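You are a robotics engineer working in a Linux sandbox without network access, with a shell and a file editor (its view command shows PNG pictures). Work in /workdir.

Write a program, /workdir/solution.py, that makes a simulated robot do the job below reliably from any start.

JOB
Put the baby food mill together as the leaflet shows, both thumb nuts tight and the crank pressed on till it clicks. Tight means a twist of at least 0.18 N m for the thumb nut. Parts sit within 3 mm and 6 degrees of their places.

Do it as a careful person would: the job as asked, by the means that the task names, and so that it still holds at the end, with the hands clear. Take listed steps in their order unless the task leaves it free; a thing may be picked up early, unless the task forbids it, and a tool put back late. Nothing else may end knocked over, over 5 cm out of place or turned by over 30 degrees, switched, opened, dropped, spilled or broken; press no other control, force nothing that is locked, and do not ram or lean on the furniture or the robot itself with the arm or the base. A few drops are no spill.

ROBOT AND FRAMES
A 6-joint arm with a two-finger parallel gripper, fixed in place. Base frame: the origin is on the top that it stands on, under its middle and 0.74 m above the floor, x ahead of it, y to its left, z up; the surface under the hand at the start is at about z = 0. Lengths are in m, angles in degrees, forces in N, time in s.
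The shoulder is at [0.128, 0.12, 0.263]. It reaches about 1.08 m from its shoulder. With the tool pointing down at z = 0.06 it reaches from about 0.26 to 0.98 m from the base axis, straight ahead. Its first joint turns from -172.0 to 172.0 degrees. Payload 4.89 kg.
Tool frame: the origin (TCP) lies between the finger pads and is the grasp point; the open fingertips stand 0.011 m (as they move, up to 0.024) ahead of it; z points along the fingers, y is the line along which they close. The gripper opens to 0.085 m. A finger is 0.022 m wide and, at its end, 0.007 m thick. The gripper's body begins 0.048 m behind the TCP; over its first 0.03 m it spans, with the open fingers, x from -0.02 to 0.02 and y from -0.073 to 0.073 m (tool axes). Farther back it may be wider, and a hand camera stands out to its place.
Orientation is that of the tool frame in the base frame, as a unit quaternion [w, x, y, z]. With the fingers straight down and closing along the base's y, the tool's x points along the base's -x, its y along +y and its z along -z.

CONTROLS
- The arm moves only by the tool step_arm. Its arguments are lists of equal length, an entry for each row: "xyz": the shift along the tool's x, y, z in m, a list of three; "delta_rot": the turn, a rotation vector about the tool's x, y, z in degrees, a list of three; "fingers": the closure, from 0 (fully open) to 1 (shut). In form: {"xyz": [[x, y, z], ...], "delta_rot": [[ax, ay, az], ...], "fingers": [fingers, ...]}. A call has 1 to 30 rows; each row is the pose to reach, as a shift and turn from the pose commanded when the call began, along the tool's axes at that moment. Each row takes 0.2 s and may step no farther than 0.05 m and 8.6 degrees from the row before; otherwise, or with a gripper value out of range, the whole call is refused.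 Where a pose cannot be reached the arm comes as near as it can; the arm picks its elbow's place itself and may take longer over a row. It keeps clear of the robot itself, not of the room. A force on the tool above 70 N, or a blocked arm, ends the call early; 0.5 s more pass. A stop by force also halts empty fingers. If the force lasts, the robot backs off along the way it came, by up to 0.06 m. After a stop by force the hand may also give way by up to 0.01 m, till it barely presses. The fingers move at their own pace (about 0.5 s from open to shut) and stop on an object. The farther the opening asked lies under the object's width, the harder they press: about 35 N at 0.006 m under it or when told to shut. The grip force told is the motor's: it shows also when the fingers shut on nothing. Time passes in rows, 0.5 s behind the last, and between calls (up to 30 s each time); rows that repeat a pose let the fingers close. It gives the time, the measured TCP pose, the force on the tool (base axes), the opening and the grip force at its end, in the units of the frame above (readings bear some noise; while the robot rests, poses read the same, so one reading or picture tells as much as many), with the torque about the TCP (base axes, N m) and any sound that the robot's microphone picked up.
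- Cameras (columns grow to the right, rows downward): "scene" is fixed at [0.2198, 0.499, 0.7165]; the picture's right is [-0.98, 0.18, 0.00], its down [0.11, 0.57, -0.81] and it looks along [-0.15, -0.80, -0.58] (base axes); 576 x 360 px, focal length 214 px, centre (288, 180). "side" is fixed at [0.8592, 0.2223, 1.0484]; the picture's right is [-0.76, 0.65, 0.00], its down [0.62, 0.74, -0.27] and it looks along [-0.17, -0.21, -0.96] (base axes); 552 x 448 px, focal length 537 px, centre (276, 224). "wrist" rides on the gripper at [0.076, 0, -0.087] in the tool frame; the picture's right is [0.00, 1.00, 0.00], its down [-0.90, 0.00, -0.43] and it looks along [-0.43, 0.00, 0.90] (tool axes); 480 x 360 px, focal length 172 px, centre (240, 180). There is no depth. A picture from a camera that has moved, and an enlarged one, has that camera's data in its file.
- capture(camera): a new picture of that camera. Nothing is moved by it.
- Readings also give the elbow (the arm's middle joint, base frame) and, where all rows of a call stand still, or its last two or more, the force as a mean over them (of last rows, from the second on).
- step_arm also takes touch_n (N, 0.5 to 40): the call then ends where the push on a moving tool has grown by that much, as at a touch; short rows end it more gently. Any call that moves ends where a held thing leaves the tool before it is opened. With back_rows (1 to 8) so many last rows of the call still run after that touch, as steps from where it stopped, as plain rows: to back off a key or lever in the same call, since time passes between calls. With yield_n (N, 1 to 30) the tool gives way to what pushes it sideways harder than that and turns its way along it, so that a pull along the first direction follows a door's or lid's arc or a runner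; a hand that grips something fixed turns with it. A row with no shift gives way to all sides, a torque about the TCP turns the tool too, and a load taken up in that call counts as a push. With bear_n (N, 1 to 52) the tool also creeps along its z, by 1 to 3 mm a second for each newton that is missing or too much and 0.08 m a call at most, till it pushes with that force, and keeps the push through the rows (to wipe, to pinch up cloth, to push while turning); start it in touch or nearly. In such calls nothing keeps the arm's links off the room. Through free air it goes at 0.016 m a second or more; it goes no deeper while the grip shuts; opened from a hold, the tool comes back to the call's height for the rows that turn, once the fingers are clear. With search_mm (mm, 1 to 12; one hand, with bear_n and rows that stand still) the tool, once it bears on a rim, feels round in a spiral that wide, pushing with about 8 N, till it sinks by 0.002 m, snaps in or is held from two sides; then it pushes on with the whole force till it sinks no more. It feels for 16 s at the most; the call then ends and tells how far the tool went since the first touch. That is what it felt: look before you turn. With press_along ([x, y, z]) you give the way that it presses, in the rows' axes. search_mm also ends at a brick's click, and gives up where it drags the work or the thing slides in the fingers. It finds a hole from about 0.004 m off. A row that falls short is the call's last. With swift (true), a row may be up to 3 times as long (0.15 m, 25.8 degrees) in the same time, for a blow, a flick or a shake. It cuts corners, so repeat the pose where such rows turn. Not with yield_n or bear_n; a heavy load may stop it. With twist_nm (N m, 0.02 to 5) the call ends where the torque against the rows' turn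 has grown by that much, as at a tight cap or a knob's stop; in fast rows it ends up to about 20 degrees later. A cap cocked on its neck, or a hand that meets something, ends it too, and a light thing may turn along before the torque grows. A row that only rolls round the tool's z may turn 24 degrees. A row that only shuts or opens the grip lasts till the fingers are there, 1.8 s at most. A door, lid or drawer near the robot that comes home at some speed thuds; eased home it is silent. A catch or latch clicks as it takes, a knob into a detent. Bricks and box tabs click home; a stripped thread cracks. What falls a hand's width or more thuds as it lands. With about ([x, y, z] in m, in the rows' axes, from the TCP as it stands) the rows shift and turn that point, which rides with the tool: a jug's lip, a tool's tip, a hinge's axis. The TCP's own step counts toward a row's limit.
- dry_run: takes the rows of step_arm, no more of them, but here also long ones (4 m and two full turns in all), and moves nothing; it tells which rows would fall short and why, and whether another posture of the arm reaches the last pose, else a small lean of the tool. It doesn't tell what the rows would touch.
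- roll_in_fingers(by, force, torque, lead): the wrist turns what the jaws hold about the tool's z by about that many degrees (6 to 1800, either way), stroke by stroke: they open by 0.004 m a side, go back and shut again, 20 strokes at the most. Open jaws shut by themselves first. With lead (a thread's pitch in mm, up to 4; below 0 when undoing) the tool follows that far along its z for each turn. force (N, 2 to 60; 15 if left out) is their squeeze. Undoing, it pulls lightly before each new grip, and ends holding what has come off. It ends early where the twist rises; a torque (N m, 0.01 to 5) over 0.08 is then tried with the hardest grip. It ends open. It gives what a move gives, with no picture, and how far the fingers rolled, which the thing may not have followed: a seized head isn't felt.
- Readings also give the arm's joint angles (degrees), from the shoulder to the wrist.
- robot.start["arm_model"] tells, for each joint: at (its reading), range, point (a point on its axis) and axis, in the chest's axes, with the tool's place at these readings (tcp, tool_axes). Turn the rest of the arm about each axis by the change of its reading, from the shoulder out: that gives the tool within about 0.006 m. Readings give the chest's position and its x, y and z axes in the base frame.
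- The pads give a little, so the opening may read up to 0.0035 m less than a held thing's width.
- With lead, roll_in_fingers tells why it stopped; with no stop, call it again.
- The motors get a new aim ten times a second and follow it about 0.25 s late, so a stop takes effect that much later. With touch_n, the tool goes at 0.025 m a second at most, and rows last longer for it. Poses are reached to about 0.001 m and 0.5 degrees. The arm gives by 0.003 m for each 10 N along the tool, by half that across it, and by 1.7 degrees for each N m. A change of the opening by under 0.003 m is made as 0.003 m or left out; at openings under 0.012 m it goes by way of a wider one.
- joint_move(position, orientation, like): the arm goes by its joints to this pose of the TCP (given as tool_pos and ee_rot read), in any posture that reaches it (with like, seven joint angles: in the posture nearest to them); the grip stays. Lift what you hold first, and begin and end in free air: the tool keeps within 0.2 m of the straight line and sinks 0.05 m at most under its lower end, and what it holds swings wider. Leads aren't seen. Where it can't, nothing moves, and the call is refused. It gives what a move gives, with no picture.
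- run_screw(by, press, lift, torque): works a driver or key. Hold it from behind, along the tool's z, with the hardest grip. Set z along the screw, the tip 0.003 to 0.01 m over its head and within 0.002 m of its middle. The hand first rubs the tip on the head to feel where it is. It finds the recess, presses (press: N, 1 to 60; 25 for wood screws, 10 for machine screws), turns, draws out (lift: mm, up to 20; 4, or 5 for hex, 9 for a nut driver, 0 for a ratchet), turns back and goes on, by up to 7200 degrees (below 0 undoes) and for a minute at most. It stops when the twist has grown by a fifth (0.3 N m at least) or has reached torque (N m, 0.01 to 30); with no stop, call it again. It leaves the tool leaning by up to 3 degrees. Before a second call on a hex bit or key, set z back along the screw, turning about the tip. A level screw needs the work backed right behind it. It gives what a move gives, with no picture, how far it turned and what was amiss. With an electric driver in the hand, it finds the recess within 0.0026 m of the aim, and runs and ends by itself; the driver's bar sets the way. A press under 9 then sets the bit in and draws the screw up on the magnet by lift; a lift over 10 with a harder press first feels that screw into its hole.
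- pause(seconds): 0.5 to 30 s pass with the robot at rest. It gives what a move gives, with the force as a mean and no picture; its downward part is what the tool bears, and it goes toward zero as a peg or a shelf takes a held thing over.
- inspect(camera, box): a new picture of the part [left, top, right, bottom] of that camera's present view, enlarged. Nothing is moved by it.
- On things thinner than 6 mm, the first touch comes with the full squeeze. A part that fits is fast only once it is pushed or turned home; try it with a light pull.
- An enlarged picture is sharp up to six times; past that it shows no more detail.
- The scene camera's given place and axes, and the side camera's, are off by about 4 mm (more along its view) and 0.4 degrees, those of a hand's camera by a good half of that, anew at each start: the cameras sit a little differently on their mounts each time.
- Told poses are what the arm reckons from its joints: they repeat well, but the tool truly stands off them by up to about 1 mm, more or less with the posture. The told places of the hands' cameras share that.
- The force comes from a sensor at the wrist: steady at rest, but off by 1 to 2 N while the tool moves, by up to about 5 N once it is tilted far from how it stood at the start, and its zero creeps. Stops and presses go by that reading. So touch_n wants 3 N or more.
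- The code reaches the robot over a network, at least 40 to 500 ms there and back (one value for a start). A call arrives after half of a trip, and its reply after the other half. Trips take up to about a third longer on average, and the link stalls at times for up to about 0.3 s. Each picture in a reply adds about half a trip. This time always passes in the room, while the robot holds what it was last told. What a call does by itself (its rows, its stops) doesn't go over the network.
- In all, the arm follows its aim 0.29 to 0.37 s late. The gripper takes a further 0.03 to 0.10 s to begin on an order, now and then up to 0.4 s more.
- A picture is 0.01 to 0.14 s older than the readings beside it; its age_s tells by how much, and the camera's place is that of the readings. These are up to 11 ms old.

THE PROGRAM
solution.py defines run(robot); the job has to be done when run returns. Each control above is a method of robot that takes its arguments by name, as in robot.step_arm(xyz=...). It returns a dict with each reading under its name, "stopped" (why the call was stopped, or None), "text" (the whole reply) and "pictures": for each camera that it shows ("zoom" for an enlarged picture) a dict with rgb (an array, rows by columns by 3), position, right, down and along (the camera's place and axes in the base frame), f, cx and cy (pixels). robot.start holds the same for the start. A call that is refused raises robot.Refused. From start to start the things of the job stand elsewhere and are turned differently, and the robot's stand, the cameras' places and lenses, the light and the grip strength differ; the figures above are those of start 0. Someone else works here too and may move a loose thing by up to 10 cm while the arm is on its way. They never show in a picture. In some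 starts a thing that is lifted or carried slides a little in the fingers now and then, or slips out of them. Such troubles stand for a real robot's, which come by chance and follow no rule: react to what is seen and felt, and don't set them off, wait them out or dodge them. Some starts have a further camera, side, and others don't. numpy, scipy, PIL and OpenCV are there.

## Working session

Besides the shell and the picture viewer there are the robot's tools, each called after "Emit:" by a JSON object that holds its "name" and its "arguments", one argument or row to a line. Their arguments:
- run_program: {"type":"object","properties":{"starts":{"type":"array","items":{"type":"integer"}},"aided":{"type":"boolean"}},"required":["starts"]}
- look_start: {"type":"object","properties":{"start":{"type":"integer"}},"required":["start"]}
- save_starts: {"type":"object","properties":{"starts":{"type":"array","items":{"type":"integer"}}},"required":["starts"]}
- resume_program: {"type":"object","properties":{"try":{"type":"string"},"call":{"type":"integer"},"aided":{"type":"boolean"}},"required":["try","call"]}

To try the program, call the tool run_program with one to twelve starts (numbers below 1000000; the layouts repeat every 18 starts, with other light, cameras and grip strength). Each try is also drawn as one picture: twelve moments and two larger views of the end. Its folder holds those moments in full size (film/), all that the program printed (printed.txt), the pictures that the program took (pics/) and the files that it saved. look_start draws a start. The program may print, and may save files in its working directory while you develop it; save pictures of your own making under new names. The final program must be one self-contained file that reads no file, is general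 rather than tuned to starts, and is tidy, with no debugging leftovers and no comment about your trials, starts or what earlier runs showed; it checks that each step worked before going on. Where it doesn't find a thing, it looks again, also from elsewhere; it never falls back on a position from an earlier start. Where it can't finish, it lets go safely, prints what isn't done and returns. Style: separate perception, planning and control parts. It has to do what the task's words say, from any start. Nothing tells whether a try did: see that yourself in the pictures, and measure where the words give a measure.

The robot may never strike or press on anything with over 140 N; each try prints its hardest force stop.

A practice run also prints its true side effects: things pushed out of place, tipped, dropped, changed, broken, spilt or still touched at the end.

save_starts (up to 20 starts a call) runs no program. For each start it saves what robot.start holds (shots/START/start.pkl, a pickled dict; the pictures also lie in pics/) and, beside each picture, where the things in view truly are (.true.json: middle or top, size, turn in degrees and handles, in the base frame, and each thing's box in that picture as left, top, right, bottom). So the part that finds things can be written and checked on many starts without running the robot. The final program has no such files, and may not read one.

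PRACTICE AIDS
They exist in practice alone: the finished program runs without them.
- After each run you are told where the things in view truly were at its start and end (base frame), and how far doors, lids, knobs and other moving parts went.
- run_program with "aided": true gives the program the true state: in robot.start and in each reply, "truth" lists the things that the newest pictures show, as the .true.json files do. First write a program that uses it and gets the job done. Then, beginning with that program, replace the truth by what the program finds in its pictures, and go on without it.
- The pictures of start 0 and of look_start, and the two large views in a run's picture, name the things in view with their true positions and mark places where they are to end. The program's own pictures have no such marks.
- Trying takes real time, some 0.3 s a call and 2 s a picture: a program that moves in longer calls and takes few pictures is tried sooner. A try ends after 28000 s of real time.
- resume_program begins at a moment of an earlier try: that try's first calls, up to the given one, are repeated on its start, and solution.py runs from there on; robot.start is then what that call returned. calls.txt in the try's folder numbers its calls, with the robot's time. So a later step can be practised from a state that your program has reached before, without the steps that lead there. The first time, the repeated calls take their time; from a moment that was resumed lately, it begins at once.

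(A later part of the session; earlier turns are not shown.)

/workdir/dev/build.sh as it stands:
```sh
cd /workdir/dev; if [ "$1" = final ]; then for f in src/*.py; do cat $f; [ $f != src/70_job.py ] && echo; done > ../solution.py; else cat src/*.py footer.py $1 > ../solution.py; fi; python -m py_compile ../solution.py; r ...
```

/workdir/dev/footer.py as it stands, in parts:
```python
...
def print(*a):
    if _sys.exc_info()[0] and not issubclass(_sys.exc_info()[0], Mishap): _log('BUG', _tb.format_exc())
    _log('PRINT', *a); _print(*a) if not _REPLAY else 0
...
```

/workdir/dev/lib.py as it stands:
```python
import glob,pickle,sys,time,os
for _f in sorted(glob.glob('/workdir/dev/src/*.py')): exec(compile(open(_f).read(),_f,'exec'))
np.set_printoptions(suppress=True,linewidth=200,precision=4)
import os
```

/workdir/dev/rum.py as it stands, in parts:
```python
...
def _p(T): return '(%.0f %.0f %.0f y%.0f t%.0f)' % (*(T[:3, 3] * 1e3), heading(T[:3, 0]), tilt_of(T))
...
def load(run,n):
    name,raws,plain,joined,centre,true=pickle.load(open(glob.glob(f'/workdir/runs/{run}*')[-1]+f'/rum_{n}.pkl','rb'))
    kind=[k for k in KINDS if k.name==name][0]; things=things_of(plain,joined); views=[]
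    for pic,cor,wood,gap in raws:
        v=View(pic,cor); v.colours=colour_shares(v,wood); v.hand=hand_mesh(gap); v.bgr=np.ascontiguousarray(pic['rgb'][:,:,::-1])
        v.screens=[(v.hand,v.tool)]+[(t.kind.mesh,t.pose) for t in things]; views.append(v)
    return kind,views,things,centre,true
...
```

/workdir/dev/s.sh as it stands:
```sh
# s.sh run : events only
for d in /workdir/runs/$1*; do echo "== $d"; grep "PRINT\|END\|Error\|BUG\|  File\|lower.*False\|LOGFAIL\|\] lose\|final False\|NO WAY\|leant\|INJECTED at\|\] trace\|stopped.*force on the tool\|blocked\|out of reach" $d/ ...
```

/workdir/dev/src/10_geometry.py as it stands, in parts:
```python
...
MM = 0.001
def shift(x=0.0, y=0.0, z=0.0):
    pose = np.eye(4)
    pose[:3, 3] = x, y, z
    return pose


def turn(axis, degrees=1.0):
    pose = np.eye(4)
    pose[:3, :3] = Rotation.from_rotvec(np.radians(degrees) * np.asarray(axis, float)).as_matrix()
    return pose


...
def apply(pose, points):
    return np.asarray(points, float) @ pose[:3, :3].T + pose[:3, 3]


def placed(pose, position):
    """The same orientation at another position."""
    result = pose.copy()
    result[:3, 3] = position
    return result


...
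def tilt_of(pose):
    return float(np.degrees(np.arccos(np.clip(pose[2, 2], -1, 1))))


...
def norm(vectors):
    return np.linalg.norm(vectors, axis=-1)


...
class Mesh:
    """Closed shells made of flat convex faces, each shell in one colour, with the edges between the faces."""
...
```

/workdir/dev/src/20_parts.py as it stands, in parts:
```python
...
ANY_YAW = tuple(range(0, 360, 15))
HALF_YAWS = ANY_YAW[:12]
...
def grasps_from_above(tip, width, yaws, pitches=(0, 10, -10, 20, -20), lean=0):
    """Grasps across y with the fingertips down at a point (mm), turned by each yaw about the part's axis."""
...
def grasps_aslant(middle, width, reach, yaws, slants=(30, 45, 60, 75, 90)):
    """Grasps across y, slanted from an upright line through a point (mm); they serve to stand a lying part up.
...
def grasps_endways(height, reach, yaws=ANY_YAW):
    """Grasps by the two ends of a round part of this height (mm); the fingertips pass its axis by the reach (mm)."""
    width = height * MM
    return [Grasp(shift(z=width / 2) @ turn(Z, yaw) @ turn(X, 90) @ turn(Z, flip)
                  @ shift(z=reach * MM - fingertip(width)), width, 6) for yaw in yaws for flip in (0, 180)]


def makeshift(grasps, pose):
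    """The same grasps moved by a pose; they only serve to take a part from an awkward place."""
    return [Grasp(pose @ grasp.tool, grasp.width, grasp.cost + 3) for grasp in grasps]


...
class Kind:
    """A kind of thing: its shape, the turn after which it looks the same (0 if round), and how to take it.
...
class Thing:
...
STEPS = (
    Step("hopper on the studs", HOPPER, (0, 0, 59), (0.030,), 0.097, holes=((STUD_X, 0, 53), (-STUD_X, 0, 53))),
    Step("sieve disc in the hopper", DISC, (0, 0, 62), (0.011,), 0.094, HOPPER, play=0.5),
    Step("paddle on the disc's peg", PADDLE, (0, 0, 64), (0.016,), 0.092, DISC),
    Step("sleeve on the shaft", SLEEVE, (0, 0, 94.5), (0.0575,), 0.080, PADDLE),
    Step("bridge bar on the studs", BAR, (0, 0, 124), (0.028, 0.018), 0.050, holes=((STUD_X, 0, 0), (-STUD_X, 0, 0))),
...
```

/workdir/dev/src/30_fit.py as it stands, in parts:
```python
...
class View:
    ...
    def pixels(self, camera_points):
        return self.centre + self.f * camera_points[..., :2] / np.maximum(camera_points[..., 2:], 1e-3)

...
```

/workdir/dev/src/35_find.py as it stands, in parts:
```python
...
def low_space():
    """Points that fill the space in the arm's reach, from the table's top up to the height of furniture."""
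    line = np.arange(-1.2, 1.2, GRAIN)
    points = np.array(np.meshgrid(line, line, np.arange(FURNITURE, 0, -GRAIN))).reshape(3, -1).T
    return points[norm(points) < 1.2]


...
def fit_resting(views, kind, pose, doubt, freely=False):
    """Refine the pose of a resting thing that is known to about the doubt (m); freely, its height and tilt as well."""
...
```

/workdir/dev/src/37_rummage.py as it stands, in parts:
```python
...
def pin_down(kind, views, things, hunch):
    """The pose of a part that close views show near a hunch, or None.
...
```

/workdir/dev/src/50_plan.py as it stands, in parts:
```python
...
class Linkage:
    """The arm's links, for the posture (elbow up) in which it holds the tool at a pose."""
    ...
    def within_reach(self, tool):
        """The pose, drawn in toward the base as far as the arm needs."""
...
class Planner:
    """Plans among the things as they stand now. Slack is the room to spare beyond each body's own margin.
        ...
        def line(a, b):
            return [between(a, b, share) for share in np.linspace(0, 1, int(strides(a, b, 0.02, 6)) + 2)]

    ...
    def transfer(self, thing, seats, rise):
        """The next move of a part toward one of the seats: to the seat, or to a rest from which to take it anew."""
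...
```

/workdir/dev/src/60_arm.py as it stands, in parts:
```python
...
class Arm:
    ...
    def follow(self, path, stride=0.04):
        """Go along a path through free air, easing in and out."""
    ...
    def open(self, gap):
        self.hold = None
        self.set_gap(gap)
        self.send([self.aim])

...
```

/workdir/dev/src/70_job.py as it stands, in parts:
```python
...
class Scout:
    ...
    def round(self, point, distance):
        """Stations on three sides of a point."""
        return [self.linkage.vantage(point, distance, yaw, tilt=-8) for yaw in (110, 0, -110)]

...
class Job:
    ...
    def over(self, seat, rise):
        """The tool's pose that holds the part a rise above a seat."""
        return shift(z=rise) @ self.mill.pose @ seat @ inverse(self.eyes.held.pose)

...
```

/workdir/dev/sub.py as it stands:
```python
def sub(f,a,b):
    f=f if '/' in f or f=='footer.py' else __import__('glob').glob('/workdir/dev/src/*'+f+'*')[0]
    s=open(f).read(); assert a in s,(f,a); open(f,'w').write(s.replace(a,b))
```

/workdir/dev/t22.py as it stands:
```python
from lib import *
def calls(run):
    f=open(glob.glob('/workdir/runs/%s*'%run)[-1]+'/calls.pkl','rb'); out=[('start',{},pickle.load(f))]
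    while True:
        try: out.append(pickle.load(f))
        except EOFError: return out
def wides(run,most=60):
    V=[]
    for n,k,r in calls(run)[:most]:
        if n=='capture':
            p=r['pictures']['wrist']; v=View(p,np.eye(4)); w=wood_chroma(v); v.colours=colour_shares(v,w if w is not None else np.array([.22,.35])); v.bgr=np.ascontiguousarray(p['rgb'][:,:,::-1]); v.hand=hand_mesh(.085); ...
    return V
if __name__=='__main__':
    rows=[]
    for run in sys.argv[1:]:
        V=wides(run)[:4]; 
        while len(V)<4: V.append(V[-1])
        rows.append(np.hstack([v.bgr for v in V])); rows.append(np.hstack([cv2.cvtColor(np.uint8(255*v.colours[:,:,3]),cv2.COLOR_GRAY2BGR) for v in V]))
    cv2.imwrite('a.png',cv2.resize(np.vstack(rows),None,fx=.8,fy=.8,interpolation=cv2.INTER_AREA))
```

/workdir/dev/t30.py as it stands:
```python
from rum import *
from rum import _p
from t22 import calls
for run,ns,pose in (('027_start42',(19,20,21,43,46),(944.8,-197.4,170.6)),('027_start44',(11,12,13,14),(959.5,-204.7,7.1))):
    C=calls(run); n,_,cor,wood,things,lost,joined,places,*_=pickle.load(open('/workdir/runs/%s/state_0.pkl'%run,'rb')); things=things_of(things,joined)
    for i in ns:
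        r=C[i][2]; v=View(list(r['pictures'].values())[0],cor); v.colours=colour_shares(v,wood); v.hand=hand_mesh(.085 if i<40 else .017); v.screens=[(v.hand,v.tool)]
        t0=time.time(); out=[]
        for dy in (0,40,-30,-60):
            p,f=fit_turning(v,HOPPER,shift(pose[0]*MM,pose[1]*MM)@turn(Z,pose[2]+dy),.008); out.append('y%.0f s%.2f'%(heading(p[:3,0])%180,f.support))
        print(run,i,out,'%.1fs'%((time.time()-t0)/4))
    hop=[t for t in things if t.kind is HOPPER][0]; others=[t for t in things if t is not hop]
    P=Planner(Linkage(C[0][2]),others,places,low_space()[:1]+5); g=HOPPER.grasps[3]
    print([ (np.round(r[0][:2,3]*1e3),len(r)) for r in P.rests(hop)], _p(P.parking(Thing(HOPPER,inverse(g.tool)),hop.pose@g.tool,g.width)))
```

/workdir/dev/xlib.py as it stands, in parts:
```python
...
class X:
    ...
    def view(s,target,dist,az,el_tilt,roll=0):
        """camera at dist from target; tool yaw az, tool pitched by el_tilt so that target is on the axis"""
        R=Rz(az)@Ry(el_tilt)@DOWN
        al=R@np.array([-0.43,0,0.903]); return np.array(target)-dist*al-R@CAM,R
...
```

```bash
cd /workdir/dev; python - <<'EOF'
from sub import sub
sub('rummage','''        promising = sorted(trials, key=lambda trial: -trial.support * trial.score)[:4]
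''','''        ranked = sorted(trials, key=lambda trial: -trial.support * trial.score)
        leanings = np.round([1.5 * trial.pose[:3, 2] for trial in ranked])
        promising = [ranked[i] for i in np.sort(np.unique(leanings, axis=0, return_index=True)[1])[:4]]
''')
sub('rummage','range(100 if trials else 0)','range(120 if trials else 0)')
sub('rummage','While no fit is clear, the most promising ones are shaken and refitted.','While no fit is clear, promising ones of unlike lean are shaken and refitted.')
sub('parts','''SLEEVE = Kind("sleeve", Mesh((''','''SLEEVE_GRASPS = grasps_from_above((0, 0, 12), 19, HALF_YAWS)
SLEEVE = Kind("sleeve", Mesh((''')
sub('parts','''    grasps_from_above((0, 0, 12), 19, HALF_YAWS) + grasps_aslant((0, 0, 20), 19, 6.5, ANY_YAW) + grasps_endways(29, 1),
    (turn(X, 90),), reversible=True)''','''    SLEEVE_GRASPS + makeshift(SLEEVE_GRASPS, shift(z=0.01)) + grasps_aslant((0, 0, 20), 19, 6.5, ANY_YAW)
    + grasps_endways(29, 1), (turn(X, 90),), reversible=True)''')
EOF
cat > t29.py <<'EOF'
from rum import *
from rum import _p
J=[('028_start15','129'),('028_start9','231'),('026_start0','236'),('028_start15','145'),('026_start0','243'),('026_start0','250'),('026_start0','354'),('026_start5','162')]
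for run,n in J[int(sys.argv[1])::2]:
    kind,views,things,centre,true=load(run,n); t0=time.time()
    p=pin_down(kind,views,things,shift(*centre-kind.middle)); msg=''
    if p is not None:
        msg='%s e%.1f'%(_p(p),min(norm(x[0]-apply(p,kind.middle)*1e3) for x in true))
        st=[s for s in STEPS if s.kind is kind][0]; S=pickle.load(open('/workdir/runs/%s/state_0.pkl'%run,'rb')); m=[t for t in things if t.kind.name in('mill','pot')]
        if m:
            mv=Planner(Linkage(S[1]),things,S[7],low_space()[:1]+5).transfer(Thing(kind,p),[m[0].pose@shift(*np.array(st.seat)*MM)@turn(Z,y) for y in st.yaws],st.clear)
            msg+=' NO WAY' if mv is None else ' tool t%.0f final %s'%(tilt_of(mv.start@mv.grasp.tool),mv.final)
    print(run,n,kind.name,[x[2] for x in true],'%.0fs'%(time.time()-t0),msg,flush=True)
EOF
python t29.py 0 > o/a.txt 2>&1 & python t29.py 1 > o/b.txt 2>&1; wait; cat o/a.txt o/b.txt; W=150 N=22 sh s.sh 028_start14 | tail -22
```

```text
028_start15 129 paddle [49] 24s 
026_start0 236 paddle [46] 17s (632 90 76 y-34 t46) e0.6 tool t175 final False
026_start0 243 paddle [46] 17s (632 90 76 y146 t46) e0.9 tool t175 final False
026_start0 354 paddle [46] 14s (632 91 76 y146 t46) e0.7 tool t175 final False
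028_start9 231 sleeve [180] 17s (596 80 64 y16 t0) e0.4 tool t180 final False
028_start15 145 paddle [49] 17s (490 -412 76 y-53 t49) e0.5 tool t174 final False
026_start0 250 paddle [46] 19s (632 91 76 y146 t46) e0.6 tool t175 final False
026_start5 162 sieve disc [78] 17s 
[108 156s] INJECTED at [0.6446, 0.0964, 0.1667]
[108 160s] PRINT paddle on the disc's peg: the part slipped out of the fingers
[108 160s] lose paddle
[115 176s] trace paddle NOT FOUND mid [645.  97. 130.]
[133 229s] trace paddle NOT FOUND mid [645.  97. 130.]
[140 254s] trace paddle NOT FOUND mid [645.  97. 130.]
[147 279s] trace paddle NOT FOUND mid [645.  97. 130.]
[165 335s] trace paddle NOT FOUND mid [645.  97. 130.]
[172 360s] trace paddle NOT FOUND mid [645.  97. 130.]
[179 386s] trace paddle NOT FOUND mid [645.  97. 130.]
[205 426s] PRINT paddle on the disc's peg: the paddle is not to be seen
[222 492s] trace paddle FOUND mid [661. 126. 105.]
[222 492s] transfer paddle t48>t0 pick
[272 587s] INJECTED at [0.6426, 0.1009, 0.202]
[272 589s] PRINT sleeve on the shaft: the part slipped out of the fingers
[272 589s] lose sleeve
[278 604s] trace sleeve FOUND mid [640.  96. 108.]
[295 634s] INJECTED at [0.6414, 0.0941, 0.1902]
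[295 637s] PRINT bridge bar on the studs: the part slipped out of the fingers
[295 637s] lose bridge bar
[302 655s] trace bridge bar FOUND mid [639.  96. 137.]
[348 724s] INJECTED at [0.7085, 0.0625, 0.1752]
```

```bash
cd /workdir/dev; awk -F'[][ ]' '$2>=348 && $2<=520' ../runs/028_start14/log.txt | sed 's/(.*\..s cpu)//; s/array(//g; s/  */ /g' | grep -v "path top\|fit#\|settle\|fit_held\|guesses" | cut -c1-150 | head -60
```

```text
[348 724s] INJECTED at [0.7085, 0.0625, 0.1752]
[348 727s] PRINT first thumb nut tight: the part slipped out of the fingers
[348 727s] lose thumb nut 
[349 728s] >> step_arm {} [0.7083, 0.0622, 0.2153] gap 0.0 F [1.2, -0.3, -0.4] M [0.05, 0.19, -0.01] stopped in row 5: the held thing left the tool; t
[349 728s] PRINT first thumb nut tight: a move ended early (stopped in row 5: the held thing left the tool; the commanded pose is now the measured one
[355 744s] trace thumb nut NOT FOUND mid [709. 62. 156.] 
[363 770s] identify thumb nut like 0.81 shown 0.87 REJECTED 
[364 770s] identify thumb nut like 0.60 shown 0.97 REJECTED 
[365 770s] identify thumb nut like 0.75 shown 0.86 REJECTED 
[366 770s] identify thumb nut like 0.79 shown 0.95 REJECTED 
[373 795s] trace thumb nut NOT FOUND mid [709. 62. 156.] 
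[380 820s] trace thumb nut NOT FOUND mid [709. 62. 156.] 
[387 846s] trace thumb nut NOT FOUND mid [709. 62. 156.] 
[392 861s] identify thumb nut like 0.78 shown 0.90 REJECTED 
[393 861s] identify thumb nut like 0.75 shown 0.98 REJECTED 
[394 861s] identify thumb nut like 0.56 shown 1.00 REJECTED 
[395 861s] identify thumb nut like 0.76 shown 0.97 REJECTED 
[400 871s] identify thumb nut like 0.96 shown 1.00 ok 
[406 899s] trace thumb nut NOT FOUND mid [709. 62. 156.] 
[413 925s] trace thumb nut NOT FOUND mid [709. 62. 156.] 
[420 950s] trace thumb nut NOT FOUND mid [709. 62. 156.] 
[440 1026s] trace thumb nut NOT FOUND mid [709. 62. 156.] 
[447 1051s] trace thumb nut NOT FOUND mid [709. 62. 156.] 
[454 1077s] trace thumb nut NOT FOUND mid [709. 62. 156.] 
[454 1077s] transfer thumb nut t0>t0 pick 
[456 1090s] identify thumb nut like 0.96 shown 1.00 ok 
[458 1094s] feel left 0.2 F [0.4 0.2 0.5] 
[459 1094s] identify thumb nut like 0.94 shown 1.00 ok 
[460 1096s] grip 28.0 -> 27.4 F [0.4 1.2 3.6] 
[470 1110s] feel left 12.9 F [ 1.4 -1. 1.7] stopped in row 8: the force on the tool changed by as much a 
[471 1110s] lower thumb nut False 
[471 1110s] PRINT the thumb nut caught on its way down
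[477 1117s] feel left 12.2 F [0.8 0. 2.1] stopped in row 9: the force on the tool changed by as much a 
[478 1117s] lower thumb nut False 
[478 1117s] PRINT the thumb nut caught on its way down
[484 1124s] feel left 12.6 F [ 1.2 -0.4 1.3] stopped in row 8: the force on the tool changed by as much a 
[485 1124s] lower thumb nut False 
[485 1124s] PRINT the thumb nut caught on its way down
[491 1131s] feel left 12.1 F [ 0.6 -0.2 3.2] stopped in row 8: the force on the tool changed by as much a 
[492 1131s] lower thumb nut False 
[492 1131s] PRINT the thumb nut caught on its way down
[498 1139s] feel left 7.1 F [0.5 0.9 0.9] stopped in row 11: the force on the tool changed by as much 
[499 1139s] lower thumb nut False 
[499 1139s] PRINT the thumb nut caught on its way down
[507 1150s] >> step_arm {'touch_n': 12} [0.7065, 0.0612, 0.1625] gap 0.0266 F [-1.6, 0.3, 6.7] M [0.04, 0.11, 0.03] heard: thud
[507 1150s] feel left 2.6 F [-1.6 0.3 6.7] 
[508 1150s] lower thumb nut True 
[509 1152s] >> step_arm {} [0.7065, 0.0612, 0.1624] gap 0.0422 F [0.1, 0.2, 0.7] M [0.02, 0.05, 0.02] heard: thud, thud, thud
[512 1154s] inspect thumb nut 
[515 1157s] inspect thumb nut 
[520 1165s] feel left 0.4 F [-0.2 0.7 -0.1] 
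```

```bash
cd /workdir/dev; sed -i "s/^J=.*/J=[('028_start14','355'),('028_start14','373'),('028_start14','115'),('028_start14','133')]/" t29.py; python t29.py 0 > o/a.txt 2>&1 & python t29.py 1 > o/b.txt 2>&1; wait; cat o/a.txt o/b.txt; python rum.py 028_start14 355 | head -3; W=150 N=60 sh s.sh 028_start17 | grep -A6 "first thumb nut tight: the part"
```

```text
028_start14 355 thumb nut [90, 0] 15s 
028_start14 115 paddle [48] 12s (642 100 75 y-42 t48) e1.6 tool t173 final False
028_start14 373 thumb nut [90, 0] 13s (701 57 146 y-109 t90) e1.1 tool t147 final False
028_start14 133 paddle [48] 12s 
thumb nut true [(array([692.,  60., 146.]), -109.0, 90), (array([ 942., -282.,    8.]), -54.0, 0)] 7.0s
(689 65 152 y35 t161) 0.82 -> (693 63 155 y29 t149) [689.  61. 148.] sup 0.29 n 590 score 0.74 low 134.4
(688 63 151 y70 t162) 0.82 -> (690 62 155 y71 t169) [689.  61. 147.] sup 0.27 n 608 score 0.76 low 136.4
[319 698s] PRINT first thumb nut tight: the part slipped out of the fingers
[319 698s] lose thumb nut
[326 716s] trace thumb nut NOT FOUND mid [623.  17. 176.]
[341 771s] trace thumb nut NOT FOUND mid [623.  17. 176.]
[348 798s] trace thumb nut NOT FOUND mid [623.  17. 176.]
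[355 825s] trace thumb nut NOT FOUND mid [623.  17. 176.]
[371 882s] trace thumb nut NOT FOUND mid [623.  17. 176.]
```

```bash
cd /workdir/dev; rm -rf o/src_028; cp -r src o/src_028; sh build.sh; awk 'length>120{print FILENAME": "FNR": "length}' src/*.py
```

```text
src/30_fit.py: 53: 121
src/30_fit.py: 160: 125
src/37_rummage.py: 145: 124
src/50_plan.py: 72: 122
src/50_plan.py: 73: 121
src/50_plan.py: 146: 123
src/50_plan.py: 154: 129
src/60_arm.py: 62: 123
src/60_arm.py: 68: 122
src/70_job.py: 119: 123
src/70_job.py: 329: 121
```

Emit:
{"name": "run_program", "arguments": {
  "starts": [45,46,47,48,49,50,51,52,53,60,62]
}}

```text
start 45: the program ran to its end; ended at 902 s after 310 calls; force stops 0; side effects: none; picture: runs/029_start45/film.png
truly, at the start (base frame, m): food mill pot middle [0.597, 0.052, 0.071], turned 24.0 degrees; mill hopper middle [0.949, -0.12, 0.033], turned 130.0 degrees; sieve disc middle [0.863, -0.345, 0.009], turned -32.0 degrees; mill paddle middle [0.803, -0.26, 0.044], turned 57.0 degrees; pressure sleeve middle [0.746, -0.09, 0.015], turned -177.0 degrees; bridge bar middle [0.841, -0.177, 0.004], turned 135.0 degrees; thumb nut middle [0.709, -0.243, 0.008], turned -109.0 degrees; thumb nut middle [0.946, -0.281, 0.008], turned -30.0 degrees; mill crank middle [0.819, -0.045, 0.02], turned -115.0 degrees; food mill leaflet middle [0.395, -0.123, 0.133], turned 136.0 degrees
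truly, at the end (base frame, m): food mill pot middle [0.595, 0.052, 0.071], turned 24.0 degrees; mill hopper middle [0.596, 0.052, 0.092], turned -156.0 degrees; sieve disc middle [0.597, 0.051, 0.071], turned -20.0 degrees; mill paddle middle [0.597, 0.051, 0.108], turned 23.0 degrees; pressure sleeve middle [0.597, 0.051, 0.109], turned -141.0 degrees; bridge bar middle [0.596, 0.052, 0.128], turned -156.0 degrees; thumb nut middle [0.671, 0.085, 0.14], turned -64.0 degrees; thumb nut middle [0.52, 0.019, 0.14], turned 5.0 degrees; mill crank middle [0.575, 0.042, 0.158], turned -156.0 degrees; food mill leaflet middle [0.395, -0.123, 0.133], turned 136.0 degrees
The mill is put together.

start 46: the program ran to its end; ended at 833 s after 337 calls; force stops 0; side effects: none; picture: runs/029_start46/film.png
truly, at the start (base frame, m): food mill pot middle [0.691, 0.021, 0.071], turned -53.0 degrees; mill hopper middle [0.985, -0.18, 0.033], turned 137.0 degrees; sieve disc middle [0.865, -0.378, 0.009], turned 128.0 degrees; mill paddle middle [0.832, -0.29, 0.044], turned 43.0 degrees; pressure sleeve middle [0.757, -0.266, 0.015], turned -92.0 degrees; bridge bar middle [0.867, -0.214, 0.004], turned 135.0 degrees; thumb nut middle [0.73, -0.213, 0.008], turned -38.0 degrees; thumb nut middle [0.94, -0.335, 0.008], turned -36.0 degrees; mill crank middle [0.851, -0.079, 0.02], turned -131.0 degrees; food mill leaflet middle [0.535, -0.261, 0.133], turned 131.0 degrees
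truly, at the end (base frame, m): food mill pot middle [0.689, 0.021, 0.071], turned -53.0 degrees; mill hopper middle [0.688, 0.02, 0.091], turned 127.0 degrees; sieve disc middle [0.688, 0.02, 0.071], turned 41.0 degrees; mill paddle middle [0.689, 0.02, 0.108], turned 126.0 degrees; pressure sleeve middle [0.689, 0.02, 0.109], turned -99.0 degrees; bridge bar middle [0.688, 0.02, 0.128], turned 127.0 degrees; thumb nut middle [0.738, -0.045, 0.14], turned -70.0 degrees; thumb nut middle [0.64, 0.086, 0.14], turned -9.0 degrees; mill crank middle [0.674, 0.039, 0.158], turned 126.0 degrees
the hopper caught on its way down
sleeve on the shaft: the sleeve is not where it was
the thumb nut caught on its way down
The mill is put together.

start 47: the program ran to its end; ended at 893 s after 336 calls; force stops 0; side effects: none; picture: runs/029_start47/film.png
truly, at the start (base frame, m): food mill pot middle [0.646, -0.07, 0.071], turned -140.0 degrees; mill hopper middle [0.911, -0.23, 0.033], turned -37.0 degrees; sieve disc middle [0.83, -0.475, 0.009], turned -111.0 degrees; mill paddle middle [0.774, -0.366, 0.044], turned 25.0 degrees; pressure sleeve middle [0.705, -0.299, 0.015], turned -60.0 degrees; bridge bar middle [0.61, -0.29, 0.004], turned 136.0 degrees; thumb nut middle [0.674, -0.225, 0.008], turned 136.0 degrees; thumb nut middle [0.908, -0.389, 0.008], turned -35.0 degrees; mill crank middle [0.752, -0.183, 0.02], turned -145.0 degrees; food mill leaflet middle [0.443, -0.351, 0.133], turned 127.0 degrees
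truly, at the end (base frame, m): food mill pot middle [0.644, -0.069, 0.071], turned -141.0 degrees; mill hopper middle [0.645, -0.069, 0.091], turned 39.0 degrees; sieve disc middle [0.645, -0.069, 0.071], turned -77.0 degrees; mill paddle middle [0.645, -0.069, 0.108], turned 38.0 degrees; pressure sleeve middle [0.646, -0.069, 0.109], turned -45.0 degrees; bridge bar middle [0.645, -0.069, 0.128], turned -141.0 degrees; thumb nut middle [0.708, -0.017, 0.14], turned 156.0 degrees; thumb nut middle [0.581, -0.121, 0.14], turned -101.0 degrees; mill crank middle [0.627, -0.085, 0.158], turned -141.0 degrees
second thumb nut tight: the thumb nut is not where it was
The mill is put together.

start 48: the program ran to its end; ended at 1302 s after 494 calls; force stops 0; side effects: none; picture: runs/029_start48/film.png
truly, at the start (base frame, m): food mill pot middle [0.585, -0.003, 0.071], turned 132.0 degrees; mill hopper middle [0.935, -0.156, 0.033], turned 135.0 degrees; sieve disc middle [0.826, -0.389, 0.009], turned -129.0 degrees; mill paddle middle [0.754, -0.316, 0.044], turned 52.0 degrees; pressure sleeve middle [0.724, -0.186, 0.015], turned -145.0 degrees; bridge bar middle [0.806, -0.212, 0.004], turned 135.0 degrees; thumb nut middle [0.644, -0.239, 0.008], turned 171.0 degrees; thumb nut middle [0.901, -0.32, 0.008], turned 116.0 degrees; mill crank middle [0.764, -0.072, 0.011], turned 120.0 degrees; food mill leaflet middle [0.415, -0.262, 0.133], turned 137.0 degrees
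truly, at the end (base frame, m): food mill pot middle [0.584, -0.003, 0.071], turned 132.0 degrees; mill hopper middle [0.584, -0.003, 0.091], turned 132.0 degrees; sieve disc middle [0.584, -0.002, 0.071], turned -128.0 degrees; mill paddle middle [0.584, -0.002, 0.108], turned 131.0 degrees; pressure sleeve middle [0.584, -0.003, 0.109], turned 152.0 degrees; bridge bar middle [0.584, -0.003, 0.128], turned 132.0 degrees; thumb nut middle [0.639, -0.064, 0.14], turned 149.0 degrees; thumb nut middle [0.529, 0.058, 0.14], turned 50.0 degrees; mill crank middle [0.6, -0.02, 0.158], turned -48.0 degrees
hopper on the studs: the hopper is not where it was
second thumb nut tight: the part slipped out of the fingers
crank pressed on: the crank is not where it was
crank pressed on: the crank is not where it was
crank pressed on: the crank is not where it was
crank pressed on: the crank is not where it was
crank pressed on: the crank is not where it was
crank pressed on: the part slipped out of the fingers
crank pressed on: the part slipped out of the fingers
The mill is put together.

start 49: the program ran to its end; ended at 872 s after 316 calls; force stops 0; side effects: none; picture: runs/029_start49/film.png
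truly, at the start (base frame, m): food mill pot middle [0.635, -0.027, 0.071], turned 122.0 degrees; mill hopper middle [0.955, -0.183, 0.033], turned 140.0 degrees; sieve disc middle [0.858, -0.405, 0.009], turned -38.0 degrees; mill paddle middle [0.747, -0.347, 0.044], turned 46.0 degrees; pressure sleeve middle [0.727, -0.222, 0.015], turned 131.0 degrees; bridge bar middle [0.807, -0.219, 0.004], turned 125.0 degrees; thumb nut middle [0.672, -0.233, 0.008], turned -35.0 degrees; thumb nut middle [0.941, -0.354, 0.008], turned -47.0 degrees; mill crank middle [0.825, -0.111, 0.02], turned -146.0 degrees
truly, at the end (base frame, m): food mill pot middle [0.634, -0.027, 0.071], turned 122.0 degrees; mill hopper middle [0.634, -0.027, 0.091], turned 122.0 degrees; sieve disc middle [0.635, -0.027, 0.071], turned -28.0 degrees; mill paddle middle [0.635, -0.027, 0.108], turned 121.0 degrees; pressure sleeve middle [0.635, -0.027, 0.109], turned 135.0 degrees; bridge bar middle [0.634, -0.027, 0.128], turned 122.0 degrees; thumb nut middle [0.678, -0.096, 0.14], turned -77.0 degrees; thumb nut middle [0.59, 0.042, 0.14], turned -30.0 degrees; mill crank middle [0.622, -0.007, 0.158], turned 122.0 degrees
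The mill is put together.

start 50: the program ran to its end; ended at 842 s after 312 calls; force stops 0; side effects: none; picture: runs/029_start50/film.png
truly, at the start (base frame, m): food mill pot middle [0.64, 0.098, 0.071], turned -28.0 degrees; mill hopper middle [0.959, -0.12, 0.033], turned 137.0 degrees; sieve disc middle [0.829, -0.353, 0.009], turned 180.0 degrees; mill paddle middle [0.783, -0.229, 0.044], turned 49.0 degrees; pressure sleeve middle [0.753, -0.177, 0.015], turned 83.0 degrees; bridge bar middle [0.841, -0.177, 0.004], turned 135.0 degrees; thumb nut middle [0.711, -0.106, 0.008], turned -146.0 degrees; thumb nut middle [0.942, -0.282, 0.008], turned -54.0 degrees; mill crank middle [0.805, -0.051, 0.02], turned -128.0 degrees; food mill leaflet middle [0.426, -0.172, 0.133], turned 150.0 degrees
truly, at the end (base frame, m): food mill pot middle [0.638, 0.098, 0.071], turned -28.0 degrees; mill hopper middle [0.638, 0.098, 0.091], turned 152.0 degrees; sieve disc middle [0.639, 0.098, 0.071], turned -112.0 degrees; mill paddle middle [0.639, 0.098, 0.108], turned 151.0 degrees; pressure sleeve middle [0.639, 0.097, 0.109], turned 103.0 degrees; bridge bar middle [0.639, 0.097, 0.128], turned 152.0 degrees; thumb nut middle [0.711, 0.059, 0.14], turned -163.0 degrees; thumb nut middle [0.566, 0.137, 0.14], turned -81.0 degrees; mill crank middle [0.618, 0.109, 0.158], turned 152.0 degrees
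The mill is put together.

start 51: the program ran to its end; ended at 837 s after 323 calls; force stops 0; side effects: none; picture: runs/029_start51/film.png
truly, at the start (base frame, m): food mill pot middle [0.491, -0.411, 0.071], turned 112.0 degrees; mill hopper middle [0.585, -0.765, 0.033], turned 86.0 degrees; sieve disc middle [0.366, -0.83, 0.009], turned -80.0 degrees; mill paddle middle [0.391, -0.737, 0.044], turned 10.0 degrees; pressure sleeve middle [0.425, -0.625, 0.015], turned -93.0 degrees; bridge bar middle [0.47, -0.72, 0.004], turned 90.0 degrees; thumb nut middle [0.418, -0.671, 0.008], turned -48.0 degrees; thumb nut middle [0.456, -0.872, 0.008], turned 153.0 degrees; mill crank middle [0.542, -0.618, 0.02], turned 162.0 degrees; food mill leaflet middle [0.152, -0.385, 0.133], turned 96.0 degrees
truly, at the end (base frame, m): food mill pot middle [0.49, -0.411, 0.071], turned 111.0 degrees; mill hopper middle [0.49, -0.412, 0.091], turned 111.0 degrees; sieve disc middle [0.49, -0.411, 0.071], turned -78.0 degrees; mill paddle middle [0.49, -0.412, 0.108], turned 109.0 degrees; pressure sleeve middle [0.49, -0.412, 0.109], turned -68.0 degrees; bridge bar middle [0.49, -0.412, 0.128], turned 111.0 degrees; thumb nut middle [0.519, -0.488, 0.14], turned -34.0 degrees; thumb nut middle [0.461, -0.334, 0.14], turned 143.0 degrees; mill crank middle [0.481, -0.389, 0.158], turned 111.0 degrees
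the hopper caught on its way down
the sieve disc caught on its way down
The mill is put together.

start 52: the program ran to its end; ended at 987 s after 409 calls; force stops 0; side effects: none; picture: runs/029_start52/film.png
truly, at the start (base frame, m): food mill pot middle [0.638, 0.066, 0.071], turned 69.0 degrees; mill hopper middle [0.963, -0.132, 0.033], turned 127.0 degrees; sieve disc middle [0.858, -0.34, 0.009], turned -89.0 degrees; mill paddle middle [0.74, -0.263, 0.044], turned 41.0 degrees; pressure sleeve middle [0.751, -0.149, 0.015], turned -86.0 degrees; bridge bar middle [0.841, -0.177, 0.004], turned 135.0 degrees; thumb nut middle [0.705, -0.125, 0.008], turned -57.0 degrees; thumb nut middle [0.951, -0.283, 0.008], turned -53.0 degrees; mill crank middle [0.812, -0.049, 0.011], turned -99.0 degrees; food mill leaflet middle [0.434, -0.123, 0.133], turned 132.0 degrees
truly, at the end (base frame, m): food mill pot middle [0.637, 0.066, 0.071], turned 69.0 degrees; mill hopper middle [0.637, 0.066, 0.091], turned -111.0 degrees; sieve disc middle [0.637, 0.066, 0.071], turned 14.0 degrees; mill paddle middle [0.637, 0.065, 0.108], turned 67.0 degrees; pressure sleeve middle [0.637, 0.066, 0.109], turned -113.0 degrees; bridge bar middle [0.637, 0.066, 0.128], turned -111.0 degrees; thumb nut middle [0.666, 0.142, 0.14], turned 26.0 degrees; thumb nut middle [0.607, -0.01, 0.14], turned -55.0 degrees; mill crank middle [0.646, 0.088, 0.158], turned 69.0 degrees; food mill leaflet middle [0.434, -0.123, 0.133], turned 132.0 degrees
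crank pressed on: the crank is not where it was
crank pressed on: the crank is not where it was
crank pressed on: the crank is not where it was
crank pressed on: the crank is not where it was
crank pressed on: the crank is not where it was
crank pressed on: the crank is not where it was
crank pressed on: the crank is not where it was
The mill is put together.

start 53: the program ran to its end; ended at 904 s after 315 calls; force stops 0; side effects: none; picture: runs/029_start53/film.png
truly, at the start (base frame, m): food mill pot middle [0.577, -0.045, 0.071], turned -127.0 degrees; mill hopper middle [0.918, -0.245, 0.033], turned 136.0 degrees; sieve disc middle [0.819, -0.447, 0.009], turned -78.0 degrees; mill paddle middle [0.707, -0.38, 0.044], turned 22.0 degrees; pressure sleeve middle [0.723, -0.296, 0.015], turned -96.0 degrees; bridge bar middle [0.806, -0.283, 0.004], turned 135.0 degrees; thumb nut middle [0.682, -0.244, 0.008], turned -67.0 degrees; thumb nut middle [0.904, -0.378, 0.008], turned -43.0 degrees; mill crank middle [0.786, -0.142, 0.02], turned -117.0 degrees; food mill leaflet middle [0.352, -0.205, 0.133], turned 121.0 degrees
truly, at the end (base frame, m): food mill pot middle [0.576, -0.045, 0.071], turned -127.0 degrees; mill hopper middle [0.576, -0.046, 0.091], turned -127.0 degrees; sieve disc middle [0.576, -0.045, 0.071], turned -42.0 degrees; mill paddle middle [0.576, -0.045, 0.108], turned 51.0 degrees; pressure sleeve middle [0.577, -0.045, 0.109], turned -71.0 degrees; bridge bar middle [0.576, -0.045, 0.128], turned -127.0 degrees; thumb nut middle [0.625, 0.02, 0.14], turned -2.0 degrees; thumb nut middle [0.526, -0.11, 0.14], turned -44.0 degrees; mill crank middle [0.562, -0.064, 0.158], turned -127.0 degrees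; food mill leaflet middle [0.352, -0.205, 0.133], turned 121.0 degrees
The mill is put together.

start 60: the program ran to its end; ended at 872 s after 310 calls; force stops 0; side effects: none; picture: runs/029_start60/film.png
truly, at the start (base frame, m): food mill pot middle [0.631, -0.041, 0.071], turned -14.0 degrees; mill hopper middle [0.945, -0.196, 0.033], turned 141.0 degrees; sieve disc middle [0.85, -0.425, 0.009], turned -166.0 degrees; mill paddle middle [0.79, -0.298, 0.044], turned 49.0 degrees; pressure sleeve middle [0.737, -0.209, 0.015], turned -167.0 degrees; bridge bar middle [0.841, -0.247, 0.004], turned 135.0 degrees; thumb nut middle [0.72, -0.26, 0.008], turned -48.0 degrees; thumb nut middle [0.944, -0.36, 0.008], turned -32.0 degrees; mill crank middle [0.826, -0.102, 0.02], turned -121.0 degrees; food mill leaflet middle [0.398, -0.159, 0.133], turned 130.0 degrees
truly, at the end (base frame, m): food mill pot middle [0.629, -0.041, 0.071], turned -14.0 degrees; mill hopper middle [0.629, -0.04, 0.091], turned 166.0 degrees; sieve disc middle [0.63, -0.041, 0.071], turned -168.0 degrees; mill paddle middle [0.629, -0.041, 0.108], turned -14.0 degrees; pressure sleeve middle [0.63, -0.041, 0.109], turned 172.0 degrees; bridge bar middle [0.629, -0.041, 0.128], turned 166.0 degrees; thumb nut middle [0.709, -0.061, 0.14], turned -42.0 degrees; thumb nut middle [0.55, -0.021, 0.14], turned -12.0 degrees; mill crank middle [0.606, -0.035, 0.158], turned 165.0 degrees; food mill leaflet middle [0.398, -0.159, 0.133], turned 130.0 degrees
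sieve disc in the hopper: the part slipped out of the fingers
sieve disc in the hopper: the part slipped out of the fingers
The mill is put together.

start 62: the program ran to its end; ended at 817 s after 332 calls; force stops 0; side effects: none; picture: runs/029_start62/film.png
truly, at the start (base frame, m): food mill pot middle [0.628, -0.02, 0.071], turned 24.0 degrees; mill hopper middle [0.958, -0.203, 0.033], turned 134.0 degrees; sieve disc middle [0.853, -0.425, 0.009], turned -69.0 degrees; mill paddle middle [0.763, -0.35, 0.044], turned 39.0 degrees; pressure sleeve middle [0.74, -0.25, 0.015], turned -107.0 degrees; bridge bar middle [0.825, -0.244, 0.004], turned 133.0 degrees; thumb nut middle [0.726, -0.156, 0.008], turned 47.0 degrees; thumb nut middle [0.944, -0.34, 0.008], turned 81.0 degrees; mill crank middle [0.811, -0.1, 0.011], turned 43.0 degrees
truly, at the end (base frame, m): food mill pot middle [0.627, -0.019, 0.071], turned 23.0 degrees; mill hopper middle [0.626, -0.02, 0.091], turned -157.0 degrees; sieve disc middle [0.626, -0.02, 0.071], turned -67.0 degrees; mill paddle middle [0.626, -0.02, 0.108], turned 22.0 degrees; pressure sleeve middle [0.626, -0.02, 0.109], turned -89.0 degrees; bridge bar middle [0.626, -0.019, 0.128], turned -157.0 degrees; thumb nut middle [0.702, 0.013, 0.14], turned 66.0 degrees; thumb nut middle [0.551, -0.051, 0.14], turned 53.0 degrees; mill crank middle [0.648, -0.01, 0.158], turned 23.0 degrees
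The mill is put together.
```

```bash
cd /workdir/dev; sed -n '/STEP 7/,$p' ../runs/029_start52/log.txt | sed 's/(.\..s cpu)//; s/array(//g; s/  */ /g; s/ d \[[^]]*\]//' | grep -v "path top\|settle\|fit_held\|guesses" | cut -c1-165 | head -36
```

```text
[283 725s] STEP 7 crank pressed on
[286 729s] fit#113 crank (834.4 -28.5 10.6 | yaw -97.3 tilt 89.9) sup 0.74 n 183
[286 729s] fit#114 crank (834.5 -28.4 10.6 | yaw -96.1 tilt 89.9) sup 0.74 n 180
[286 729s] identify crank like 0.77 shown 1.00 ok 
[286 729s] transfer crank t90>t90 pick (825.0 -23.5 29.6 | yaw -97.3 tilt 168.9) roll -91 str 0.808 -> (778.8 -160.2 29.7 | yaw 150.0 tilt 165.0) roll 6 final False 
[288 739s] fit#115 crank (834.7 -29.1 10.9 | yaw -98.7 tilt 89.9) sup 0.76 n 363
[288 739s] fit#116 crank (834.7 -29.0 10.8 | yaw -98.8 tilt 89.9) sup 0.73 n 363
[288 739s] identify crank like 0.74 shown 1.00 ok 
[290 744s] feel left 0.2 F [ 1. -0.6 0.4] 
[291 744s] fit#117 crank (835.1 -29.0 11.6 | yaw -98.7 tilt 90.5) sup 0.81 n 361
[291 744s] fit#118 crank (835.2 -29.0 11.4 | yaw -98.9 tilt 90.5) sup 0.77 n 355
[291 744s] identify crank like 0.59 shown 1.00 ok 
[292 745s] grip 20.0 -> 19.6 F [ 0.8 -0.7 0.5] 
[295 752s] fit#119 crank (770.1 -166.4 45.4 | yaw 149.9 tilt 91.4) sup 0.78 n 342
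[297 758s] feel left 3.0 F [ 0.7 -0.1 0.5] stopped in row 13: the force on the tool changed by as much 
[300 761s] fit#120 crank (770.5 -166.2 10.6 | yaw 149.9 tilt 90.0) sup 0.62 n 325
[300 761s] fit#121 crank (770.5 -166.2 10.7 | yaw -29.7 tilt 90.1) sup 0.73 n 116
[300 761s] identify crank like 0.59 shown 0.45 ok 
[300 761s] PRINT crank pressed on: the crank is not where it was
[304 768s] fit#122 crank (769.8 -165.8 10.6 | yaw -30.3 tilt 90.0) sup 0.32 n 125
[304 768s] identify crank like 0.24 shown 1.00 REJECTED 
[304 768s] lose crank 
[305 768s] fit#123 crank (770.0 -165.9 11.0 | yaw 150.6 tilt 90.0) sup 0.63 n 142
[305 768s] fit#124 crank (769.5 -165.5 11.0 | yaw 149.3 tilt 90.0) sup 0.65 n 133
[305 768s] identify crank like 0.80 shown 1.00 ok 
[306 768s] fit#125 crank (741.3 -160.5 -0.0 | yaw 94.2 tilt 0.0) sup 0.26 n 179
[306 768s] identify crank like 0.28 shown 1.00 REJECTED 
[307 768s] fit#126 crank (768.7 -154.7 -0.0 | yaw 139.0 tilt 0.0) sup 0.39 n 166
[307 768s] identify crank like 0.22 shown 1.00 REJECTED 
[308 768s] fit#127 crank (782.1 -150.5 11.0 | yaw 118.0 tilt 90.0) sup 0.27 n 182
[308 768s] identify crank like 0.36 shown 1.00 REJECTED 
[308 768s] transfer crank t90>t90 pick (770.9 -154.7 29.9 | yaw 149.3 tilt 167.1) roll 8 str 0.693 -> (779.0 -163.6 29.7 | yaw 150.0 tilt 165.0) roll 6 final False 
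[310 783s] fit#128 crank (772.8 -167.4 11.1 | yaw 150.7 tilt 90.3) sup 0.48 n 364
[310 783s] fit#129 crank (770.7 -166.1 10.7 | yaw 150.3 tilt 90.3) sup 0.71 n 342
[310 783s] identify crank like 0.61 shown 1.00 ok 
[310 783s] PRINT crank pressed on: the crank is not where it was
```

```bash
cd /workdir/dev; python - <<'EOF'
from sub import sub
sub('find','''    """Refine the pose of a resting thing. A round body fits at any yaw, so the yaw is also sought by colour."""''',
'''    """Refine the pose of a resting thing. A finned one fits fairly well at any yaw, so that is sought by colour."""''')
sub('find','''    if not (kind.period and kind.grasps and 0.45 < fit.support < 0.88):''','''    if not (kind.finned and 0.45 < fit.support < 0.88):''')
sub('find','''np.arange(-kind.period / 2, kind.period / 2, kind.period / 45)]''','''range(-88, 90, 4)]''')
sub('find','''    return max((pose, fit), fit_resting([view], kind, likeliest, 0.004), key=lambda found: found[1].support)
''','''    other, other_fit = fit_resting([view], kind, likeliest, 0.004)
    better = other_fit.support * other_fit.points > fit.support * fit.points
    return (other, other_fit) if better else (pose, fit)
''')
sub('parts','''    A reversible thing is the same either way up.
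''','''    A reversible thing is the same either way up; a finned one is round but for two lugs or blades.
''')
sub('parts','''    reversible: bool = False
''','''    reversible: bool = False
    finned: bool = False
''')
sub('parts','''                      (0, 10, -10), lean=-20))''','''                      (0, 10, -10), lean=-20), finned=True)''')
sub('parts','''ANY_YAW, (105, 120)))''','''ANY_YAW, (105, 120)), finned=True)''')
sub('fit','''                cv2.fillConvexPoly(canvas, np.round(self.pixels(polygon) * 8).astype(np.int32), int(colours[i]), shift=3)
''','''                eighths = np.round(self.pixels(polygon) * 8).astype(np.int32)
                cv2.fillConvexPoly(canvas, eighths, int(colours[i]), shift=3)
''')
sub('fit','''            moved = [view.pixels(apply(to_camera((state + 1e-3 * e) * priors), outline.points)) for e in np.eye(len(priors))]
''','''            moved = [view.pixels(apply(to_camera((state + 1e-3 * way) * priors), outline.points))
                     for way in np.eye(len(priors))]
''')
sub('rummage','''    Guesses by colour are fitted to the edges. While no fit is clear, promising ones of unlike lean are shaken and refitted.
''','''    Guesses by colour are fitted to the edges. While no fit is clear, promising ones of unlike lean are shaken and
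    fitted again.
''')
sub('plan','''        """The tool's pose with the first joint at a bearing and the wrist's hub that far out and up from the shoulder."""
        return shift(*self.base) @ turn(Z, bearing) @ shift(reach, self.offsets[2], rise) @ attitude @ shift(z=self.hand)
''','''        """The tool's pose with the first joint at a bearing and the wrist that far out and up from the shoulder."""
        hub = shift(*self.base) @ turn(Z, bearing) @ shift(reach, self.offsets[2], rise)
        return hub @ attitude @ shift(z=self.hand)
''')
sub('plan','''        tops = [self.linkage.within_reach(placed(pose, [*pose[:2, 3], max(height, pose[2, 3])])) for pose in (start, goal)]
''','''        tops = [self.linkage.within_reach(at_height(pose, max(height, pose[2, 3]))) for pose in (start, goal)]
''')
sub('plan','''        return [[self.linkage.within_reach(pose) for pose in run] for run in (line(start, tops[0]), across, line(tops[1], goal))]
''','''        runs = line(start, tops[0]), across, line(tops[1], goal)
        return [[self.linkage.within_reach(pose) for pose in run] for run in runs]
''')
sub('geometry','''def nudge(amounts):''','''def at_height(pose, z):
    return placed(pose, [*pose[:2, 3], z])


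def nudge(amounts):''')
sub('arm','''            self.follow([placed(turn([1, 1, 1], 0.8 * sense) @ goal, goal[:3, 3] + [0.002 * sense, 0.002 * sense, 0.003])])
''','''            aside = goal[:3, 3] + [0.002 * sense, 0.002 * sense, 0.003]
            self.follow([placed(turn([1, 1, 1], 0.8 * sense) @ goal, aside)])
''')
sub('arm','''        """Go straight to a pose until a touch, slowest near the edges (distances before the goal); tells what is left."""
''','''        """Go straight to a pose until a touch, slowest near the edges (distances before it); tells what is left."""
''')
sub('job','''            things = sorted([thing for thing in self.eyes.lost if thing not in sought], key=lambda thing: -thing.kind.size)
''','''            things = [thing for thing in largest_first(self.eyes.lost) if thing not in sought]
''')
sub('eyes','''        for thing in sorted(self.lost, key=lambda thing: -thing.kind.size):
''','''        for thing in largest_first(self.lost):
''')
sub('parts','''PAGE = shift(''','''def largest_first(things):
    return sorted(things, key=lambda thing: -thing.kind.size)


PAGE = shift(''')
sub('job','''            if part.kind is step.kind and norm((part.middle - seat[:3, 3])[:2]) < 0.06 and not self.scout.searches[part]:
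''','''            over_seat = norm((part.middle - seat[:3, 3])[:2]) < 0.06
            if part.kind is step.kind and over_seat and not self.scout.searches[part]:
''')
sub('job','placed(self.arm.aim, [*self.arm.aim[:2, 3], 0.5])','at_height(self.arm.aim, 0.5)')
sub('job','placed(self.arm.aim, [*self.arm.aim[:2, 3], 0.42])','at_height(self.arm.aim, 0.42)')
sub('job','placed(top, [*top[:2, 3], start + rise])','at_height(top, start + rise)')
sub('job','placed(self.arm.aim, [*self.arm.aim[:2, 3], self.over(seat, hover + 0.002)[2, 3]])','at_height(self.arm.aim, self.over(seat, hover + 0.002)[2, 3])')
sub('job','placed(seat, [*seen[:2, 3], seat[2, 3]])','placed(seat, [*seen[:2, 3], seat[2, 3]])')
EOF
awk 'length>120{print FILENAME": "FNR": "length}' src/*.py; python t30.py | grep -v array; sed -n '/STEP 6/,$p' ../runs/029_start48/log.txt | grep "PRINT\|trace\|transfer\|identify crank\|\] grip" | sed 's/(.\..s cpu)//; s/array(//g; s/  */ /g; s/ pick (.*final/ final/' | cut -c1-110 | tail -32
```

```text
027_start42 19 ['y141 s0.94', 'y141 s0.94', 'y141 s0.94', 'y141 s0.94'] 0.3s
027_start42 20 ['y141 s0.94', 'y141 s0.94', 'y141 s0.94', 'y141 s0.94'] 0.3s
027_start42 21 ['y141 s0.94', 'y141 s0.94', 'y141 s0.94', 'y141 s0.94'] 0.3s
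027_start42 43 ['y141 s0.89', 'y141 s0.89', 'y141 s0.89', 'y141 s0.89'] 0.3s
027_start42 46 ['y141 s0.87', 'y141 s0.88', 'y141 s0.88', 'y141 s0.88'] 0.4s
027_start44 11 ['y134 s0.89', 'y134 s0.89', 'y134 s0.89', 'y134 s0.90'] 0.3s
027_start44 12 ['y134 s0.88', 'y134 s0.88', 'y134 s0.88', 'y134 s0.89'] 0.3s
027_start44 13 ['y134 s0.92', 'y134 s0.92', 'y134 s0.92', 'y134 s0.92'] 0.3s
027_start44 14 ['y134 s0.91', 'y134 s0.91', 'y134 s0.91', 'y134 s0.90'] 0.3s
[384 1034s] identify crank like 0.92 shown 1.00 ok 
[390 1049s] trace crank FOUND mid [ 767. -155. 11.] (769.9 -186.6 11.0 | yaw 134.3 tilt 90.0) TRUE [] (17.6s c
[390 1049s] transfer crank t90>t0 final False 
[392 1079s] identify crank like 0.85 shown 1.00 ok 
[395 1084s] identify crank like 0.82 shown 1.00 ok 
[396 1086s] grip 21.0 -> 20.7 F [0.5 0.8 1.4] 
[404 1104s] identify crank like 0.91 shown 1.00 ok 
[404 1104s] transfer crank t0>t0 final True 
[406 1110s] identify crank like 0.87 shown 1.00 ok 
[409 1115s] identify crank like 0.75 shown 0.99 ok 
[410 1117s] grip 22.0 -> 22.1 F [-0.5 -0.4 1.1] 
[412 1121s] PRINT crank pressed on: the part slipped out of the fingers
[415 1127s] identify crank like 0.82 shown 1.00 ok 
[416 1127s] identify crank like 0.35 shown 1.00 REJECTED 
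[417 1127s] identify crank like 0.21 shown 1.00 REJECTED 
[418 1127s] identify crank like 0.28 shown 1.00 REJECTED 
[424 1143s] trace crank FOUND mid [ 749. -320. 11.] (779.1 -310.1 11.0 | yaw -122.3 tilt 90.0) TRUE [] (17.6s 
[424 1143s] transfer crank t90>t90 final False 
[427 1174s] identify crank like 0.83 shown 1.00 ok 
[430 1179s] identify crank like 0.75 shown 1.00 ok 
[431 1181s] grip 20.0 -> 19.7 F [-0.3 0.9 1.7] 
[439 1197s] identify crank like 0.86 shown 1.00 ok 
[439 1197s] transfer crank t90>t0 final False 
[441 1208s] identify crank like 0.90 shown 1.00 ok 
[444 1214s] identify crank like 0.83 shown 1.00 ok 
[445 1216s] grip 21.0 -> 20.7 F [0.5 1.3 1.3] 
[453 1234s] identify crank like 0.90 shown 1.00 ok 
[453 1234s] transfer crank t0>t0 final True 
[455 1239s] identify crank like 0.87 shown 1.00 ok 
[458 1244s] identify crank like 0.74 shown 1.00 ok 
[459 1246s] grip 22.0 -> 22.1 F [-1.3 -0.7 0.8] 
[494 1302s] PRINT The mill is put together.
```

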